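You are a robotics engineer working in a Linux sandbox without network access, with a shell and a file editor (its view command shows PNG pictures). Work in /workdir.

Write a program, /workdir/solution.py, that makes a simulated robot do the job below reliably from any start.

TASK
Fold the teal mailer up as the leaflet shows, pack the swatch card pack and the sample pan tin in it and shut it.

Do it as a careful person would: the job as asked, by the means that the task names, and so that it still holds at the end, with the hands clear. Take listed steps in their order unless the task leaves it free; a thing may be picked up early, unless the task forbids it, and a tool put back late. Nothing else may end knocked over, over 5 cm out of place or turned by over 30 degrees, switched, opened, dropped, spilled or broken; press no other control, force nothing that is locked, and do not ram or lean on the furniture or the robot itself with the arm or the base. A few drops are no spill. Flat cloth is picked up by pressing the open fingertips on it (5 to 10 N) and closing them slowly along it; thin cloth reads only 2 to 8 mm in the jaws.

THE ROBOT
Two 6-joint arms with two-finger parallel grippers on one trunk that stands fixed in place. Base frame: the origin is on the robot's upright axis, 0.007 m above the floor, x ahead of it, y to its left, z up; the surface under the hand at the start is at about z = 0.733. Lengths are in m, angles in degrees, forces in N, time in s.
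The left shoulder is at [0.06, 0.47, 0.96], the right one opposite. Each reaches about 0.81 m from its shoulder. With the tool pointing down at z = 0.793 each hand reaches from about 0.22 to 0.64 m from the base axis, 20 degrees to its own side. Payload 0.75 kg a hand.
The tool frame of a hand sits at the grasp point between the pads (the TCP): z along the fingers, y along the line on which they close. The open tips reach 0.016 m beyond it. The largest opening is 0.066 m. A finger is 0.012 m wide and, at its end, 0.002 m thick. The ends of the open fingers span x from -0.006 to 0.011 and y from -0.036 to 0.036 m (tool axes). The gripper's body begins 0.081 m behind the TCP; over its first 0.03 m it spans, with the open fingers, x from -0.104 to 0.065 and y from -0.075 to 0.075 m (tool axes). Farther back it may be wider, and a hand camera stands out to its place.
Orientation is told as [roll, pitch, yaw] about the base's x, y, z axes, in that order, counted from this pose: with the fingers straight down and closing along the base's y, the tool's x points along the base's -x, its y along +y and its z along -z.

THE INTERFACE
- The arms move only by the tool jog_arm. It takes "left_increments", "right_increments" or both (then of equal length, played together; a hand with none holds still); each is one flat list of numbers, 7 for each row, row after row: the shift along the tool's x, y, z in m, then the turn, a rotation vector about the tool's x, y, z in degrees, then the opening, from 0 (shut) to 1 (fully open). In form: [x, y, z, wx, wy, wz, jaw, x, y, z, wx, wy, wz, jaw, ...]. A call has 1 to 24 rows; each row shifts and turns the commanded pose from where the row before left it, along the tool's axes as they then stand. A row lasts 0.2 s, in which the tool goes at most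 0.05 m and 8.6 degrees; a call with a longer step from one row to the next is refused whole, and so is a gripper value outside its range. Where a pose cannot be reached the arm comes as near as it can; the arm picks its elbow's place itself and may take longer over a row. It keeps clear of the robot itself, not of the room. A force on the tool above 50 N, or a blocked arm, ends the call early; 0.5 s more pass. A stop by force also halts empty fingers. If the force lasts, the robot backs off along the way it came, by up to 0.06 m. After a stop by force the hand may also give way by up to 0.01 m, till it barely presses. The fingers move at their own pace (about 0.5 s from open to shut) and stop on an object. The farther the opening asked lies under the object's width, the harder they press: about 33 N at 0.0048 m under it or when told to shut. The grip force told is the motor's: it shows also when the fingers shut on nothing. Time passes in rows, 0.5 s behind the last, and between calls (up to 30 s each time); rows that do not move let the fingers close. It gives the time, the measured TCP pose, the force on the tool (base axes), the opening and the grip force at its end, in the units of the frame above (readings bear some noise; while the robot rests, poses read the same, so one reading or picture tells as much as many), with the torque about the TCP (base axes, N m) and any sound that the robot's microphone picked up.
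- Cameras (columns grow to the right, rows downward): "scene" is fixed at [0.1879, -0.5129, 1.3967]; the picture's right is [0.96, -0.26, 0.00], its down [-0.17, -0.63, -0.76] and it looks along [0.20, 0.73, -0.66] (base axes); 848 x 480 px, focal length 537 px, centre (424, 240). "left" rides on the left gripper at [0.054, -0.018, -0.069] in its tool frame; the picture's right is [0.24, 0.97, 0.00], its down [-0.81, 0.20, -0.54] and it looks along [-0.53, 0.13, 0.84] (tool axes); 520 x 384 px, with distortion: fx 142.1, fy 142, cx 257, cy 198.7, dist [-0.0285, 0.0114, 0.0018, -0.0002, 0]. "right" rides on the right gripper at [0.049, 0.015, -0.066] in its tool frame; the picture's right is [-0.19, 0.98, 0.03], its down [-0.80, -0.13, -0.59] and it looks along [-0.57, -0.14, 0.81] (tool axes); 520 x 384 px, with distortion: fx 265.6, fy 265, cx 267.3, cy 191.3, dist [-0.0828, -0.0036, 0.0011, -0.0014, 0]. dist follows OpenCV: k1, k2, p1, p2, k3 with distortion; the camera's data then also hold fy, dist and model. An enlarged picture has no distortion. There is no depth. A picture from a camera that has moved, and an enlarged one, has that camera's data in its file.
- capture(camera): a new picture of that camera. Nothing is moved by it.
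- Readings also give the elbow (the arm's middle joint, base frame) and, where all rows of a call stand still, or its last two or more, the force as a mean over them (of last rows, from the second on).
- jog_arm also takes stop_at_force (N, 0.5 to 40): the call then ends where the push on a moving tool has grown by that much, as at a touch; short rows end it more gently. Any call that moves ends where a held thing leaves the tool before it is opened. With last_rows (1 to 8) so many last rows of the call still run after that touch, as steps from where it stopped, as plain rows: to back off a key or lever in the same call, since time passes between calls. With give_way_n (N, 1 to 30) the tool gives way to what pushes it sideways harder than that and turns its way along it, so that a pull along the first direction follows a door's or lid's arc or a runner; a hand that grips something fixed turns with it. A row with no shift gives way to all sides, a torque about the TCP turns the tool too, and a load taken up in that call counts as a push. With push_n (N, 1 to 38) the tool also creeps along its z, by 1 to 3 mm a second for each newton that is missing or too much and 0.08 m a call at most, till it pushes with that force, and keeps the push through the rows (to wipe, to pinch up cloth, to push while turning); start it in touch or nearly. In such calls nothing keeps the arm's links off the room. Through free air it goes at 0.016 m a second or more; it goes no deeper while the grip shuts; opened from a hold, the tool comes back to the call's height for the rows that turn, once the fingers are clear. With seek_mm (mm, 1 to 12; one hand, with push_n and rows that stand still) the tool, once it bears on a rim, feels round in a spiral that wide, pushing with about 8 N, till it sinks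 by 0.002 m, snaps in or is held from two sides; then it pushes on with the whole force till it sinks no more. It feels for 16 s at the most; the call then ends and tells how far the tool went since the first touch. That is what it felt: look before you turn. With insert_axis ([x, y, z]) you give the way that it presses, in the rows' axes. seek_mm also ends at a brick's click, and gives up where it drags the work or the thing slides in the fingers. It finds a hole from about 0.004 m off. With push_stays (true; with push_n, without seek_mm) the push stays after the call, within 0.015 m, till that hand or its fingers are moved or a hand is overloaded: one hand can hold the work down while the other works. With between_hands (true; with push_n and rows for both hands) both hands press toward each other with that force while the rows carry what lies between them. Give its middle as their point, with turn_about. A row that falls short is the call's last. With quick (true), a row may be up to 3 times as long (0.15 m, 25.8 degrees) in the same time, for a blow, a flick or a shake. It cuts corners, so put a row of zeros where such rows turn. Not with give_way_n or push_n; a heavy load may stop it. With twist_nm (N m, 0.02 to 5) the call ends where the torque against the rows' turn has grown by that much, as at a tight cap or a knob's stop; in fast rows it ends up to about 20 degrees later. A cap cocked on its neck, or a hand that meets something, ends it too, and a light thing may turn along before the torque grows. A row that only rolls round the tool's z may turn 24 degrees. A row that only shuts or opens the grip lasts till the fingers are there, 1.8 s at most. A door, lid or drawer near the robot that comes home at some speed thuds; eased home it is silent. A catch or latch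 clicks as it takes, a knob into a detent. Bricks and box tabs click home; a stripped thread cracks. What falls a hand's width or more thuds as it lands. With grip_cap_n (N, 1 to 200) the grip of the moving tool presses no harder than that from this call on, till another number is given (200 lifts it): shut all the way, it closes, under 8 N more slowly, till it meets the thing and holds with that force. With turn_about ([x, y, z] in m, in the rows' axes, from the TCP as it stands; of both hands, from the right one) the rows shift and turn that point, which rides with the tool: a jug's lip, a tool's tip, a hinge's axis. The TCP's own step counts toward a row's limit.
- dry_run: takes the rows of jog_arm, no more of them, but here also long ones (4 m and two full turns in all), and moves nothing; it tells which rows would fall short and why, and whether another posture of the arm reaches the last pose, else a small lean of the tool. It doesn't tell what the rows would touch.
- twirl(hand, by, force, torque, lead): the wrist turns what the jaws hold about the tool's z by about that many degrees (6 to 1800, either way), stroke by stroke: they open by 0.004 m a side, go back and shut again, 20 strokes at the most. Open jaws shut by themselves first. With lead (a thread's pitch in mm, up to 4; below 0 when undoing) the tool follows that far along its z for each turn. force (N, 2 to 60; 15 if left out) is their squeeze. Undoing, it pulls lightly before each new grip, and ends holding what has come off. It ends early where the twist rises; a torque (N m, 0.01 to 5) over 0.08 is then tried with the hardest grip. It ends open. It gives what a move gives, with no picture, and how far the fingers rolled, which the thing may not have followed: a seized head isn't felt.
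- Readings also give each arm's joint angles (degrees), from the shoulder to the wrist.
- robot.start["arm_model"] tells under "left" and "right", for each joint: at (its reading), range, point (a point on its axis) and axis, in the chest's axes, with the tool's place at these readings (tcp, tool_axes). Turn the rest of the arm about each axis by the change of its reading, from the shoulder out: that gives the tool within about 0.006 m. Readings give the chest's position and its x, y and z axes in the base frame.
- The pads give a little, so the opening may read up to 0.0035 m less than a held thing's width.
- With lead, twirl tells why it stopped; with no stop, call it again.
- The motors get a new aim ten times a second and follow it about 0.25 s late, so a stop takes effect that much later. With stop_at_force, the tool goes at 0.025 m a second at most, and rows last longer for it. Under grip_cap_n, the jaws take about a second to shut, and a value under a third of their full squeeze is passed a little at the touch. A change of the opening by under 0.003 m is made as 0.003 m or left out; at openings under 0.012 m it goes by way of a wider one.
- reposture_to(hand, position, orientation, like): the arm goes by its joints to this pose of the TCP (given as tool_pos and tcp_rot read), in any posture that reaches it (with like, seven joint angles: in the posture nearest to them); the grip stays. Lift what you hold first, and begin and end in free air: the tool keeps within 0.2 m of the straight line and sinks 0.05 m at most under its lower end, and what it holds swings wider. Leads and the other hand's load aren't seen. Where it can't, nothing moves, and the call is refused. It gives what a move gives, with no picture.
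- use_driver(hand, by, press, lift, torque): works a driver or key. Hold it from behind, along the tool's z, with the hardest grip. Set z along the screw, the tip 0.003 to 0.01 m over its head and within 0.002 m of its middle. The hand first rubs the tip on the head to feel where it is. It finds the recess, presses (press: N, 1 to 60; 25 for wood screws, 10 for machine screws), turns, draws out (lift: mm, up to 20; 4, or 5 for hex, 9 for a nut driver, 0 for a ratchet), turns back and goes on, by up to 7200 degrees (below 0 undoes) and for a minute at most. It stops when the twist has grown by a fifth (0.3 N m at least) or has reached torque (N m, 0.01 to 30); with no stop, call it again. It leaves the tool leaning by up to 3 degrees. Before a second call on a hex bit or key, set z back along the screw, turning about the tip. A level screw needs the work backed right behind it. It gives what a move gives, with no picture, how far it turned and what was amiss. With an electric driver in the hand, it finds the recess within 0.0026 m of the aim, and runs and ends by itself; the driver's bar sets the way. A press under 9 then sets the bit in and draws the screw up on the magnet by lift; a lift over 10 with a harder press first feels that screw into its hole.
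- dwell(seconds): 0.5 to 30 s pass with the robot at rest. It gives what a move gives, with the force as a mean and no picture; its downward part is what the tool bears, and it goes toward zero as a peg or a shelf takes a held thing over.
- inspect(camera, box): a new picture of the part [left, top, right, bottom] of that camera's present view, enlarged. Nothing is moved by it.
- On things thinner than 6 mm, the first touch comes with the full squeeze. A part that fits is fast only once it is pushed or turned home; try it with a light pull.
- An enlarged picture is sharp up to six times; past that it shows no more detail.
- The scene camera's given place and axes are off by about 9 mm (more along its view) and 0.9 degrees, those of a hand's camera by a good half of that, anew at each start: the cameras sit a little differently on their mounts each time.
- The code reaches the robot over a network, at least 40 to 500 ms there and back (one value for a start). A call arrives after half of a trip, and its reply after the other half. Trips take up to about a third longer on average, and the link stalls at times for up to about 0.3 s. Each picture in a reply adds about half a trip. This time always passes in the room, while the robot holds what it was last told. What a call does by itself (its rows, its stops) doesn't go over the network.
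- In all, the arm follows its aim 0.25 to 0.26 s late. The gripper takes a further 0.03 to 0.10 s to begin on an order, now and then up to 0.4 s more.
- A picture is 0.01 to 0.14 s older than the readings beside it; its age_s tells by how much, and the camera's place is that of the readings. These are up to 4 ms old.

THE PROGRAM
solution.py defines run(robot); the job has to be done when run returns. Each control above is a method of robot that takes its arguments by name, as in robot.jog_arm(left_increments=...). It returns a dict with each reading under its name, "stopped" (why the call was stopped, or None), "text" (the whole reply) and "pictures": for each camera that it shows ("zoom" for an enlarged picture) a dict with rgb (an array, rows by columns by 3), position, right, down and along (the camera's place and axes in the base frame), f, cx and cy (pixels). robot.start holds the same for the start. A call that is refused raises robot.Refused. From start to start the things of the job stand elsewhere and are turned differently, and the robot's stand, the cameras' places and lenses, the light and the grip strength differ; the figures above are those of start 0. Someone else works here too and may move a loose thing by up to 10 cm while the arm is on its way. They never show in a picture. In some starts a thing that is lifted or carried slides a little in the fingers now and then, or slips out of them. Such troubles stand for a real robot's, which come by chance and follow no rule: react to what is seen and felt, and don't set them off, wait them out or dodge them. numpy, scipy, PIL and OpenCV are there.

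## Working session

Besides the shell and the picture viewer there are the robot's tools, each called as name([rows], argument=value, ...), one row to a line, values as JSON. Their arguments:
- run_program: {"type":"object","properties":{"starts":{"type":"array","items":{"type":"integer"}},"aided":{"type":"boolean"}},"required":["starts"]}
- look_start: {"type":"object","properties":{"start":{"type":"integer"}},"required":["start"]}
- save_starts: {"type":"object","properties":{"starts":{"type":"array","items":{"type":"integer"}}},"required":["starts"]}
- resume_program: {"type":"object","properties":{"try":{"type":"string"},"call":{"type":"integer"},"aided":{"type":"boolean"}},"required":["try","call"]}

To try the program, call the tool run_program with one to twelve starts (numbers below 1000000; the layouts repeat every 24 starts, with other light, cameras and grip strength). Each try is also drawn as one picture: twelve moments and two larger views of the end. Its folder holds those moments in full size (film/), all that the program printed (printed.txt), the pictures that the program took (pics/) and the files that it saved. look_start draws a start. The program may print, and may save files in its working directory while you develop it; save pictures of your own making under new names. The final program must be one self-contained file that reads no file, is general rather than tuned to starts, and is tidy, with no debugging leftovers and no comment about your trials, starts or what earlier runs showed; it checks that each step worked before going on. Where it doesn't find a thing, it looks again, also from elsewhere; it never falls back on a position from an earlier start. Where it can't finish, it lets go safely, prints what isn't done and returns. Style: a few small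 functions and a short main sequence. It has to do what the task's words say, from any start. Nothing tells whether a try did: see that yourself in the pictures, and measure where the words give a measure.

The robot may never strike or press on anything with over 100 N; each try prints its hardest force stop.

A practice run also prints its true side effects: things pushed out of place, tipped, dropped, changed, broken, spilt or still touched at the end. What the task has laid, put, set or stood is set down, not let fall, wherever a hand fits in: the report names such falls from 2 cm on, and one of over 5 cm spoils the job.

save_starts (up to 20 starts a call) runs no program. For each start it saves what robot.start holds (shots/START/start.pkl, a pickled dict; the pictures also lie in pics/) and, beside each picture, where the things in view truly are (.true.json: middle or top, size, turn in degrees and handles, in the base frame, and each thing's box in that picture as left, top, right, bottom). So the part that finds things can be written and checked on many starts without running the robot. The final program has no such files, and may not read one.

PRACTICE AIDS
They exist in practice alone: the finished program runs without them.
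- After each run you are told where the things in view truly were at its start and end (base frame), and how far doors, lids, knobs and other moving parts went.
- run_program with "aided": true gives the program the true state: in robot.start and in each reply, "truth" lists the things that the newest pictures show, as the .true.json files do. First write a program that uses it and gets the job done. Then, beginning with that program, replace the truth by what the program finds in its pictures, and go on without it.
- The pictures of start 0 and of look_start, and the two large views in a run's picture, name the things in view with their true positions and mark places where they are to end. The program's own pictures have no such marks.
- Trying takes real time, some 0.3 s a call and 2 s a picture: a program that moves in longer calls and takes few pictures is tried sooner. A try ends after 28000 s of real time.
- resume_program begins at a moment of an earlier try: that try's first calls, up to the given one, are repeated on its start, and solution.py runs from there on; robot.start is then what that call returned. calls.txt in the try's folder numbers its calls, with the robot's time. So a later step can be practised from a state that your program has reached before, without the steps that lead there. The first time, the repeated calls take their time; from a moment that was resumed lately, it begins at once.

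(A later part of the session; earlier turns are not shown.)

```bash
cd /workdir && wc -l src/*.py dev/*.py | tail -80
```

```text
   114 src/a_geom.py
   134 src/b_model.py
   262 src/c_vision.py
   266 src/d_robot.py
   134 src/e_moves.py
    52 src/f_walls.py
   125 src/g_sides.py
    70 src/h_lid.py
   113 src/i_items.py
    96 src/k_place.py
    44 src/m_main.py
    11 dev/a1.py
    22 dev/a2.py
    14 dev/a3.py
     7 dev/a4.py
    17 dev/audit.py
    70 dev/cal1.py
    26 dev/cal2.py
    52 dev/coll.py
     2 dev/d56.py
   100 dev/devtools.py
     4 dev/env.py
    29 dev/geom0.py
    17 dev/last_run.py
   114 dev/lib0.py
    13 dev/looks.py
    15 dev/low.py
     9 dev/low2.py
     9 dev/mont.py
    21 dev/ortho.py
    30 dev/rect.py
    19 dev/region.py
     8 dev/run054.py
    37 dev/smoke.py
    10 dev/startviews.py
    11 dev/sub.py
     6 dev/t1.py
    14 dev/t2.py
    14 dev/t3.py
    29 dev/t4.py
    23 dev/t5.py
    20 dev/t6.py
     7 dev/t7.py
    15 dev/t_map.py
     7 dev/t_search.py
     7 dev/tail.py
    24 dev/vis.py
     9 dev/vis1.py
  2252 total
```

```bash
cd /workdir && cat src/a_geom.py src/b_model.py src/c_vision.py
```

```text
import re
from collections import namedtuple
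from contextlib import contextmanager
from itertools import product, takewhile

import cv2
import numpy as np
from scipy.optimize import least_squares
from scipy.spatial.transform import Rotation

# ---------------------------------------------------------------- geometry (mm and degrees throughout)

X, Y, Z = np.eye(3)
DOWN = np.diag([-1.0, 1.0, -1.0])
inv, norm = np.linalg.inv, np.linalg.norm


def unit(v):
    return np.asarray(v, float) / max(norm(v), 1e-12)


def cos(deg):
    return np.cos(np.radians(deg))


def sin(deg):
    return np.sin(np.radians(deg))


def atan2(y, x):
    return np.degrees(np.arctan2(y, x))


def wrap(deg, period=360):
    return (deg + period / 2) % period - period / 2


def rot(vector):
    """Rotation matrix of a rotation vector."""
    return cv2.Rodrigues(np.radians(np.asarray(vector, float)))[0]


def rotvec(R):
    return np.degrees(Rotation.from_matrix(R).as_rotvec())


def pose(p=(0, 0, 0), R=None):
    T = np.eye(4)
    T[:3, 3] = p
    if R is not None:
        T[:3, :3] = R
    return T


def nudge(six):
    """Pose of a shift and a rotation vector."""
    return pose(six[:3], rot(six[3:6]))


def laid(x, y, yaw, z):
    """Pose of a thing that lies on the table."""
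    return pose([x, y, z], rot(yaw * Z))


def place_of(T):
    return np.array([*T[:2, 3], atan2(T[1, 0], T[0, 0])])


def carry(T, points):
    return np.asarray(points, float) @ T[:3, :3].T + T[:3, 3]


def blend(A, B, s):
    return pose(A[:3, 3] + s * (B[:3, 3] - A[:3, 3]), A[:3, :3] @ rot(s * rotvec(A[:3, :3].T @ B[:3, :3])))


# ---------------------------------------------------------------- the arms' kinematics

UPPER_ARM, FOREARM, WRIST_TO_TCP = np.array([59.55, 0, 300]), 300.0, 199.7
FLANGE = np.array([[0, 0, 1.0], [0, 1, 0], [-1, 0, 0]])


def shoulder(side):
    """side is +1 for the right arm and -1 for the left one."""
    return np.array([60.0, -470.0 * side, 960.0])


def forward(side, q):
    R = rot(side * q[0] * Z) @ rot(q[1] * Y)
    elbow = shoulder(side) + R @ UPPER_ARM
    R = R @ rot((q[2] - 90) * Y)
    wrist = elbow + R[:, 0] * FOREARM
    R = R @ rot(side * q[3] * X) @ rot(q[4] * Y) @ rot(side * q[5] * X)
    return pose(wrist + R[:, 0] * WRIST_TO_TCP, R @ FLANGE)


def inverse(side, T):
    d = T[:3, 3] - T[:3, 2] * WRIST_TO_TCP - shoulder(side)
    upper = norm(UPPER_ARM)
    span = min(norm(d), upper + FOREARM - 1e-3)
    at_shoulder, at_wrist = (np.degrees(np.arccos((a * a + span * span - b * b) / (2 * a * span)))
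                             for a, b in ((upper, FOREARM), (FOREARM, upper)))
    heading, rise = atan2(d[1], d[0]), atan2(d[2], norm(d[:2]))
    lean, dip = 90 - rise - at_shoulder - atan2(UPPER_ARM[0], UPPER_ARM[2]), at_wrist - rise
    R = (rot(heading * Z) @ rot(dip * Y)).T @ T[:3, :3] @ FLANGE.T
    return np.array([side * heading, lean, dip + 90 - lean, side * atan2(R[1, 0], -R[2, 0]),
                     atan2(norm(R[1:, 0]), R[0, 0]), side * atan2(R[0, 1], R[0, 2])])


def read_pose(reply, name):
    R = Rotation.from_euler("xyz", reply[name + "_tcp_rot"], degrees=True).as_matrix()
    return pose(1000 * np.array(reply[name + "_tool_pos"]), R @ DOWN)


# ---------------------------------------------------------------- the mailer: x to its right, y to its lid, z up

CARD = 3.0


def build_panels():
    """name -> (parent, a point of the crease, the way out from it, outline), all on the flat blank."""
    def both(half):
        return half + [(-x, y) for x, y in half[::-1]]

    ear = [(80, 54.8), (124, 54.8), (127, 58), (127, 92), (102, 106.5), (80, 107.8)]
    wing = [(72, 113), (80, 114), (90, 118.5), (100, 127), (110, 138.5), (120.5, 153.5), (120.5, 185.5), (72, 202.7)]
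    tuck = [(67.3, 209.3), (67.3, 242), (65.8, 249.7), (61.4, 256.1), (55, 260.5), (47.3, 262)]
    panels = {
        "base": (None, (0, 0), (0, 0), both([(83.3, -51.5), (83.3, 51.5)])),
        "front": ("base", (0, -51.5), (0, -1), both([(4, -99), (9, -103), (11, -109.3), (80, -109.3), (80, -51.5)])),
        "back": ("base", (0, 51.5), (0, 1), both([(80, 51.5), (80, 109.4)])),
        "lid": ("back", (0, 109.4), (0, 1), both([(72, 109.4), (72, 209.3)])),
        "tuck": ("lid", (0, 209.3), (0, 1), both(tuck)),
    }
    for s in (1, -1):
        for name, parent, x, outline in (
                ("front ear", "front", 80, [(x, -y) for x, y in ear[::-1]]),
                ("back ear", "back", 80, ear),
                ("wing", "lid", 72, wing),
                ("outer", "base", 83.3, [(83.3, -52.8), (141.3, -52.8), (141.3, 52.8), (83.3, 52.8)]),
                ("top", ("outer", s), 141.3, [(141.3, -48.7), (148.1, -48.5), (148.1, 48.5), (141.3, 48.7)]),
                ("inner", ("top", s), 148.1, [(148.1, -48.5), (203, -45.7), (203, 45.7), (148.1, 48.5)])):
            panels[name, s] = (parent, (s * x, 0), (s, 0), [(s * u, v) for u, v in outline[::s]])
    return {name: (parent, np.array([*at, CARD / 2]), np.array([*out, 0.0]), np.array(outline, float))
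            for name, (parent, at, out, outline) in panels.items()}


PANELS = build_panels()


def panel_poses(angles):
    """Where each panel of the flat blank is carried to in the mailer's frame, for these crease angles."""
    poses = {}
    for name, (parent, at, out, _) in PANELS.items():
        R = rot(angles.get(name, 0) * np.array([out[1], -out[0], 0]))
        poses[name] = poses[parent] @ pose(at - R @ at, R) if parent else np.eye(4)
    return poses


def inside(outline, points):
    x, y = points[..., :1], points[..., 1:2]
    (x0, y0), (x1, y1) = outline.T, np.roll(outline, -1, 0).T
    return (((y0 > y) != (y1 > y)) & (x < x0 + (y - y0) * (x1 - x0) / (y1 - y0 + 1e-12))).sum(-1) % 2 == 1


def on_blank(points):
    return np.any([inside(outline, points) for *_, outline in PANELS.values()], 0)


def rim_samples(outline, pitch):
    """Points along an anticlockwise outline, with their outward normals."""
    points, normals = [], []
    for a, b in zip(outline, np.roll(outline, -1, 0)):
        count = int(norm(b - a) / pitch)
        for k in range(count):
            points.append([*(a + (b - a) * (k + 0.5) / count), 0])
            normals.append(unit([b[1] - a[1], a[0] - b[0], 0]))
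    return np.array(points), np.array(normals)


def blank_rim():
    points, normals = map(np.vstack, zip(*(rim_samples(outline, 5) for *_, outline in PANELS.values())))
    free = ~on_blank(points + 6 * normals) & ~((abs(points[:, 0]) > 200) & (abs(points[:, 1]) < 14))
    return points[free] + CARD * Z, normals[free]


RIM, RIM_NORMALS = blank_rim()


def draw_blank():
    """The flat blank in cells of a quarter mm: 0 beside it, else the number of the panel."""
    cells = np.zeros((2200, 2200), np.uint8)
    for k, (*_, outline) in enumerate(PANELS.values()):
        cv2.fillPoly(cells, [np.int32(4 * outline[:, ::-1] + 1100.5)], k + 1)
    return cells


BLANK = draw_blank()


def panel_at(points):
    i, j = np.clip(4 * points.T[:2] + 1100.5, 0, 2199).astype(int)
    return BLANK[i, j].T


EDGE_PANELS, EDGE_POINTS, EDGE_NORMALS = map(np.array, zip(*(
    (k, point + z * Z, normal) for z in (0, CARD) for k, (*_, outline) in enumerate(PANELS.values())
    for point, normal in zip(*rim_samples(outline, 5)))))


def fold(poses, panels, points):
    """Carries points of the flat blank along with their panels."""
    return np.einsum("nij,nj->ni", poses[panels, :3, :3], points) + poses[panels, :3, 3]


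def stack(frame, angles):
    return frame @ np.array(list(panel_poses(angles).values()))


def cloud(frame, angles, inset=0):
    """Points along the edges of all panels."""
    return fold(stack(frame, angles), EDGE_PANELS[::5], (EDGE_POINTS - inset * EDGE_NORMALS)[::5])


def cast(poses, rays):
    """How far along rays from the origin the mailer is first met, and whether it is teal there."""
    depth, teal = np.full(len(rays), np.inf), np.zeros(len(rays), bool)
    for k, back in enumerate(inv(poses)):
        eye, way = back[:3, 3], rays @ back[:3, :3].T
        enter, leave = np.sort((np.array([[0], [CARD]]) - eye[2]) / (way[:, 2] + 1e-9), 0)
        t = np.array([enter, np.clip(1.01, enter, leave), leave])
        met = panel_at(eye + t[..., None] * way)
        t = np.where((met == k + 1) & (t > 0), t, np.inf).min(0)
        teal, depth = np.where(t < depth, met[0] > 0, teal), np.minimum(t, depth)
    return depth, teal


def visible_edges(poses):
    """Where teal is seen to end from the origin: the panels, the points on the flat blank, and the ways along and out."""
    at = fold(poses, EDGE_PANELS, EDGE_POINTS)
    along = fold(poses, EDGE_PANELS, EDGE_POINTS + np.cross(Z, EDGE_NORMALS)) - at
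    out = np.cross(at, along)
    out /= norm(out, axis=1, keepdims=True)
    depth, teal = (v.reshape(4, -1) for v in cast(poses, np.vstack([at + d * out for d in (-2, -0.3, 0.3, 2)])))
    seen = (depth[1:3].min(0) > 0.985) & (teal[0] == teal[1]) & (teal[1] != teal[2]) & (teal[2] == teal[3])
    return EDGE_PANELS[seen], EDGE_POINTS[seen], along[seen], np.where(teal[:1].T, out, -out)[seen]


# ---------------------------------------------------------------- pictures

class View:
    """A picture with its lens model and the camera's pose."""

    def __init__(self, picture):
        self.lens = picture
        u, _, v = np.linalg.svd(np.c_[picture["right"], picture["down"], picture["along"]])
        self.told = self.pose = pose(1000 * np.array(picture["position"]), u @ v)
        self.rgb = cv2.GaussianBlur(picture["rgb"].astype(np.float32), (0, 0), 0.8)
        red, cyan = self.rgb[..., 0], self.rgb[..., 1:].mean(2)
        self.teal = (cyan - red) / (cyan + 15) > 0.2
        self.dark = (self.rgb.max(2) < 70) & ~self.teal
        bright = self.rgb.max(2)
        drab = np.uint8((2 * bright - self.rgb.min(2) < 0.6 * np.percentile(bright[::4, ::4], 90)) & ~self.teal)
        self.robot = cv2.dilate(cv2.erode(drab, np.ones((7, 7))), np.ones((11, 11))) > 0
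        self.card = np.where(self.robot, 0, np.where(self.teal, 1, -1)).astype(np.float32)  # yes, no or hidden
        self.size = np.array(self.teal.shape[::-1])

    def pixels(self, local):
        """Pixels of points in the camera's frame, and which of them are in the picture."""
        xy = local[:, :2] / np.maximum(local[:, 2:], 1)
        seen = local[:, 2] > 10
        if "dist" in self.lens:
            k1, k2, p1, p2, _ = self.lens["dist"]
            x, y = np.clip(xy, -3, 3).T
            r2 = x * x + y * y
            seen &= (r2 < 4) & (1 + 3 * k1 * r2 + 5 * k2 * r2 ** 2 > 0.35)
            gain = 1 + k1 * r2 + k2 * r2 ** 2
            xy = np.c_[x * gain + 2 * p1 * x * y + p2 * (r2 + 2 * x * x),
                       y * gain + 2 * p2 * x * y + p1 * (r2 + 2 * y * y)]
        uv = xy * [self.lens["f"], self.lens.get("fy", self.lens["f"])] + [self.lens["cx"] - 0.5, self.lens["cy"] - 0.5]
        return uv, seen & (uv > 3).all(1) & (uv < self.size - 4).all(1)

    def project(self, points):
        return self.pixels(carry(inv(self.pose), points))

    def sample(self, image, uv, seen):
        """The image's values at these pixels, and zero where they aren't seen."""
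        u, v = np.where(seen[:, None], uv + 0.5, 0).astype(int).T
        return (image[v, u].T * seen).T

    def evidence(self):
        """+1 on teal card, -1 on anything else, 0 where the robot may be in the way."""
        return np.where(self.teal, 1.0, np.where(self.dark, 0.0, -1.0))

    def profiles(self, local, tangents, normals, reach):
        """Colours across model edges (camera frame): pixels, image normals, offsets, colours, which are seen."""
        uv, seen = self.pixels(local)
        along = self.pixels(local + tangents)[0] - uv
        across = np.c_[along[:, 1], -along[:, 0]] / (norm(along, axis=1, keepdims=True) + 1e-9)
        across *= np.sign(((self.pixels(local + normals)[0] - uv) * across).sum(1))[:, None]
        offsets = np.arange(-reach, reach + 0.1, 0.5)
        grid = np.clip(uv[:, None] + across[:, None] * offsets[:, None], -10, 2000).astype(np.float32)
        colours = cv2.remap(self.rgb, grid[..., 0], grid[..., 1], cv2.INTER_LINEAR, borderMode=cv2.BORDER_REPLICATE)
        return uv, across, offsets, colours, seen


def plane_grid(xs, ys, z):
    x, y = np.meshgrid(xs, ys, indexing="ij")
    return np.stack([x, y, np.full(x.shape, z)], -1).astype(float)


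def search_mailer(views, angles, guesses, table):
    """The mailer's rough pose: the one, from the best of some guesses (x, y, yaw), that puts most of it on teal."""
    def score(v):
        return sum(view.sample(view.card, *view.project(carry(laid(*v, table), points))).sum() for view in views)

    points = cloud(np.eye(4), angles, 2)
    best = sorted(guesses, key=score)[-6:]
    return laid(*max((climb(score, np.array(v, float), range(3), (16, 8, 4, 2, 1)) for v in best), key=score), table)


def match_rim(view, blank, reach):
    """Finds the flat blank's rim (blank: its pose in the camera's frame) within reach pixels of where it should be."""
    turn = blank[:3, :3].T
    uv, across, offsets, colours, found = view.profiles(
        carry(blank, RIM), np.cross(Z, RIM_NORMALS) @ turn, RIM_NORMALS @ turn, reach + 5)
    around = (cv2.dilate(view.teal.astype(np.uint8), np.ones((21, 21))) > 0) & ~view.teal & ~view.dark
    teal, table = np.median(view.rgb[view.teal][::7], 0), unit(np.median(view.rgb[around][::3], 0))
    axis = teal - table * (teal @ table)
    level = colours @ axis / (axis @ teal)
    drop = level[:, :-2] - level[:, 2:]
    rows, k = np.arange(len(RIM)), 8 + drop[:, 8:-8].argmax(1)
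    window = np.arange(-5, 6)
    weight = np.maximum(drop[rows[:, None], k[:, None] + window] - 0.3 * drop[rows, k][:, None], 0)
    shift = offsets[k + 1] + 0.5 * (weight @ window) / (weight.sum(1) + 1e-9)
    found &= (level[rows, k - 7] > 0.4) & (level[rows, k + 9] < 0.25) & (colours[rows, k + 9].max(1) > 80)
    return found, (uv + across * shift[:, None])[found], across[found]


def fit_blank(view, blank, slack):
    """Pose of the flat blank in the camera's frame with its covariance, from a guess up to slack degrees off."""
    if view.teal.sum() < 1500:
        return None
    guess = inv(view.pose) @ blank
    probes = carry(guess, np.vstack([RIM[::2] + d * RIM_NORMALS[::2] for d in (-18, -6, 6, 18)]))
    expected, evidence = np.where(on_blank(carry(inv(guess), probes)), 1, -1), view.evidence()

    def agreement(turn):
        uv, seen = view.pixels(probes @ turn.T)
        return (view.sample(evidence, uv, seen) * expected - 0.5 * seen).sum()

    steps = np.arange(-slack, slack + 0.1, max(1.0, slack / 7))
    fit = pose(R=max((rot([a, b, 0]) for a in steps for b in steps), key=agreement)) @ guess
    for reach in (12, 8, 4, 2):
        found, uv, across = match_rim(view, fit, reach)
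        if found.sum() < 70:
            return None
        result = least_squares(lambda v: ((view.pixels(carry(nudge(v) @ fit, RIM[found]))[0] - uv) * across).sum(1),
                               np.zeros(6), loss="cauchy", f_scale=reach / 4, max_nfev=12)
        fit = nudge(result.x) @ fit
    if np.median(abs(result.fun)) > 0.45:
        return None
    return fit, inv(result.jac.T @ result.jac + 1e-6 * np.eye(6))


def match_edges(view, poses, reach):
    """Seeks the edges of the mailer (poses: its panels' in the camera's frame) within reach pixels.

    Gives (panels, points, pixels, image normals) of those found, how far off each was, and how many were missed."""
    panels, points, along, out = visible_edges(poses)
    uv, across, offsets, colours, seen = view.profiles(fold(poses, panels, points), along, out, reach + 4)
    grid = np.clip(uv[:, None] + across[:, None] * offsets[:, None], -10, 2000).astype(np.float32)
    card = cv2.remap(view.card, grid[..., 0], grid[..., 1], cv2.INTER_NEAREST)
    ends = card[:, 6:-10] - card[:, 7:-9] == 2
    rows, k = np.arange(len(uv)), 8 + np.where(ends, abs(offsets[8:-8]), np.inf).argmin(1)
    seen &= card[:, abs(offsets) <= 2].all(1)
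    found = seen & ends.any(1)
    window = colours[rows[:, None], k[:, None] + np.arange(-6, 5)]
    step = window[:, :1] - window[:, -1:]
    share = np.clip(((window - window[:, -1:]) * step).sum(2) / ((step ** 2).sum(2) + 1), 0, 1)
    shift = offsets[k] - 3.25 + 0.5 * share.sum(1)
    return (panels[found], points[found], (uv + across * shift[:, None])[found], across[found]), shift[found], (seen & ~found).sum()


def coverage(view, poses):
    """How many more pixels of the mailer's silhouette are teal than are not."""
    mask = np.zeros(view.card.shape, np.uint8)
    for T, (*_, outline) in zip(poses, PANELS.values()):
        corners = view.pixels(carry(T, np.c_[outline, np.full(len(outline), CARD / 2)]))[0]
        cv2.fillPoly(mask, [np.int32(np.clip(corners + 0.5, -3000, 3000))], 1)
    return (mask * view.card).sum()


def climb(score, v, free, steps):
    """Raises a score by stepping the free entries of v."""
    best = score(v)
    for step in steps:
        before = None
        while best != before:
            before = best
            for change in np.vstack([step * np.eye(len(v))[free], -step * np.eye(len(v))[free]]):
                if (value := score(v + change)) > best:
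                    best, v = value, v + change
    return v


def fit_mailer(view, frame, angles, doubts):
    """Fits the mailer's place to a picture, and the creases named in doubts, which may be about that many degrees off.

    Gives the frame, the angles and the share of its edges that were found."""
    spread = np.r_[40, 40, 1, 0.6, 0.6, 15, list(doubts.values())]
    start = inv(view.pose) @ frame
    pixel = norm(start[:3, 3]) / view.lens["f"]

    def bent(v):
        return {**angles, **{name: angles[name] + d for name, d in zip(doubts, v[6:])}}

    def poses(v):
        return stack(start @ nudge(v), bent(v))

    def by_shape(v):
        return coverage(view, poses(v)) * pixel ** 2 / 30 - 2 * ((v / spread) ** 2).sum()

    def by_edges(v):
        _, shifts, missed = match_edges(view, poses(v), 4)
        return (1 - (shifts / 4) ** 2).sum() - missed / 2 + by_shape(v)

    def refine(v, reaches):
        for reach in reaches:
            (panels, points, uv, across), _, _ = match_edges(view, poses(v), reach)

            def misfit(w):
                off = ((view.pixels(fold(poses(w), panels, points))[0] - uv) * across).sum(1) / (reach / 3)
                return np.r_[0.6 * np.sign(off) * np.sqrt(np.log1p(off ** 2)), w / spread]
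            v = least_squares(misfit, v + 1e-3, x_scale=spread, max_nfev=200, method="lm", ftol=1e-3).x
        return v

    free = np.flatnonzero(spread > 10)
    v = climb(by_shape, np.zeros(len(spread)), free, (16, 8, 4, 2, 1))
    for _ in range(2):
        for k in free[3:]:
            v = max([v] + [np.r_[v[:k], d, v[k + 1:]] for d in np.arange(-25 - angles[list(doubts)[k - 6]], 31, 3)], key=by_edges)
        v = max((refine(np.r_[v[0], v[1] + d, v[2:]], (6, 4, 2)) for d in (-7, 0, 7)), key=by_edges)
    _, shifts, missed = match_edges(view, poses(v), 2)
    return frame @ nudge(v[:6] * [1, 1, 0, 0, 0, 1]), bent(v), len(shifts) / (len(shifts) + missed + 10)



LABEL = plane_grid(np.linspace(-0.27, 0.27, 28), np.linspace(-0.45, 0.45, 46), 0.24).reshape(-1, 3)  # in a thing's lengths
PAINTS = np.array([(240, 240, 235), (70, 150, 215), (85, 85, 220), (243, 230, 95), (243, 185, 95), (235, 90, 120), (238, 85, 70)])
LABEL_COLOURS = PAINTS[np.where(abs(LABEL[:, 0] - 0.12) < 0.12, np.floor(LABEL[:, 1] / 0.146 + 4).astype(int) % 7, 0)]
Item = namedtuple("Item", "match pose length")


def fit_item(view, guesses, table):
    """Fits the label, with its row of paint swatches, that the things to pack bear; guesses are (x, y, yaw)."""
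    def match(v):
        colours = view.sample(view.rgb, *view.project(carry(laid(*v[:3], table), LABEL * v[3])))
        seen, known = (unit((c - c.mean(0)).ravel()) for c in (colours, LABEL_COLOURS))
        return seen @ known - ((v[3] - 74) / 70) ** 2

    v = climb(match, max((np.r_[guess, 74] for guess in guesses), key=match), range(4), (6, 3, 1.5, 0.7))
    return Item(match(v), laid(*v[:3], table), v[3])


def find_items(views, table):
    """The two things to pack, as far as they are seen."""
    grid, found, items = plane_grid(np.arange(150, 800, 3), np.arange(-700, 700, 3), table + 18), [], []
    for view in views:
        red, green, blue = view.sample(view.rgb, *view.project(grid.reshape(-1, 3))).T.reshape(3, *grid.shape[:2])
        blueness = cv2.blur(blue - np.maximum(red, green), (3, 3))
        peaks = (blueness == cv2.dilate(blueness, np.ones((21, 21)))) & (blueness > 12)
        for spot in grid[peaks][np.argsort(-blueness[peaks])[:6]]:
            found.append(fit_item(view, [(*(spot - rot(yaw * Z) @ [9, -16, 0])[:2], yaw) for yaw in range(0, 360, 15)], table))
    for item in sorted(found, key=lambda item: -item.match):
        if item.match > 0.65 and all(norm((item.pose - other.pose)[:2, 3]) > 35 for other in items):
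            items.append(item)
    return items[:2]


CELL = 8
TABLE_GRID = plane_grid(np.arange(0, 900, CELL), np.arange(-760, 760, CELL), 0)


def cells(points):
    return tuple(np.clip((points - TABLE_GRID[0, 0])[..., :2] / CELL + 0.5, 0, np.array(TABLE_GRID.shape[:2]) - 1).astype(int).T)


def distance_to(marked):
    """How far each cell of the table's grid is from the marked cells, or from a list of points."""
    grid = np.ones(TABLE_GRID.shape[:2], np.uint8)
    grid[marked if marked.dtype == bool else cells(marked)] = 0
    return CELL * cv2.distanceTransform(grid, cv2.DIST_L2, 5)


def table_top(views, table, covered):
    """The cells that look like the table round the covered cells, and join up with those."""
    near, votes = distance_to(covered).ravel(), np.zeros(covered.size)
    for view in views:
        uv, seen = view.project(TABLE_GRID.reshape(-1, 3) + table * Z)
        seen &= ~view.sample(view.robot, uv, seen)
        colour, ring = np.log(view.sample(view.rgb, uv, seen) + 10), seen & (near > 10) & (near < 70)
        if ring.sum() > 60:
            off = colour - np.median(colour[ring], 0)
            votes += seen * np.where((off.std(1) < 0.06) & (abs(off.mean(1)) < 0.28), 1, -1.2)
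    top = cv2.medianBlur(np.uint8((votes > 0) | (near < 17)).reshape(covered.shape), 5)
    parts = cv2.connectedComponents(top)[1]
    return np.isin(parts, parts[covered])
```

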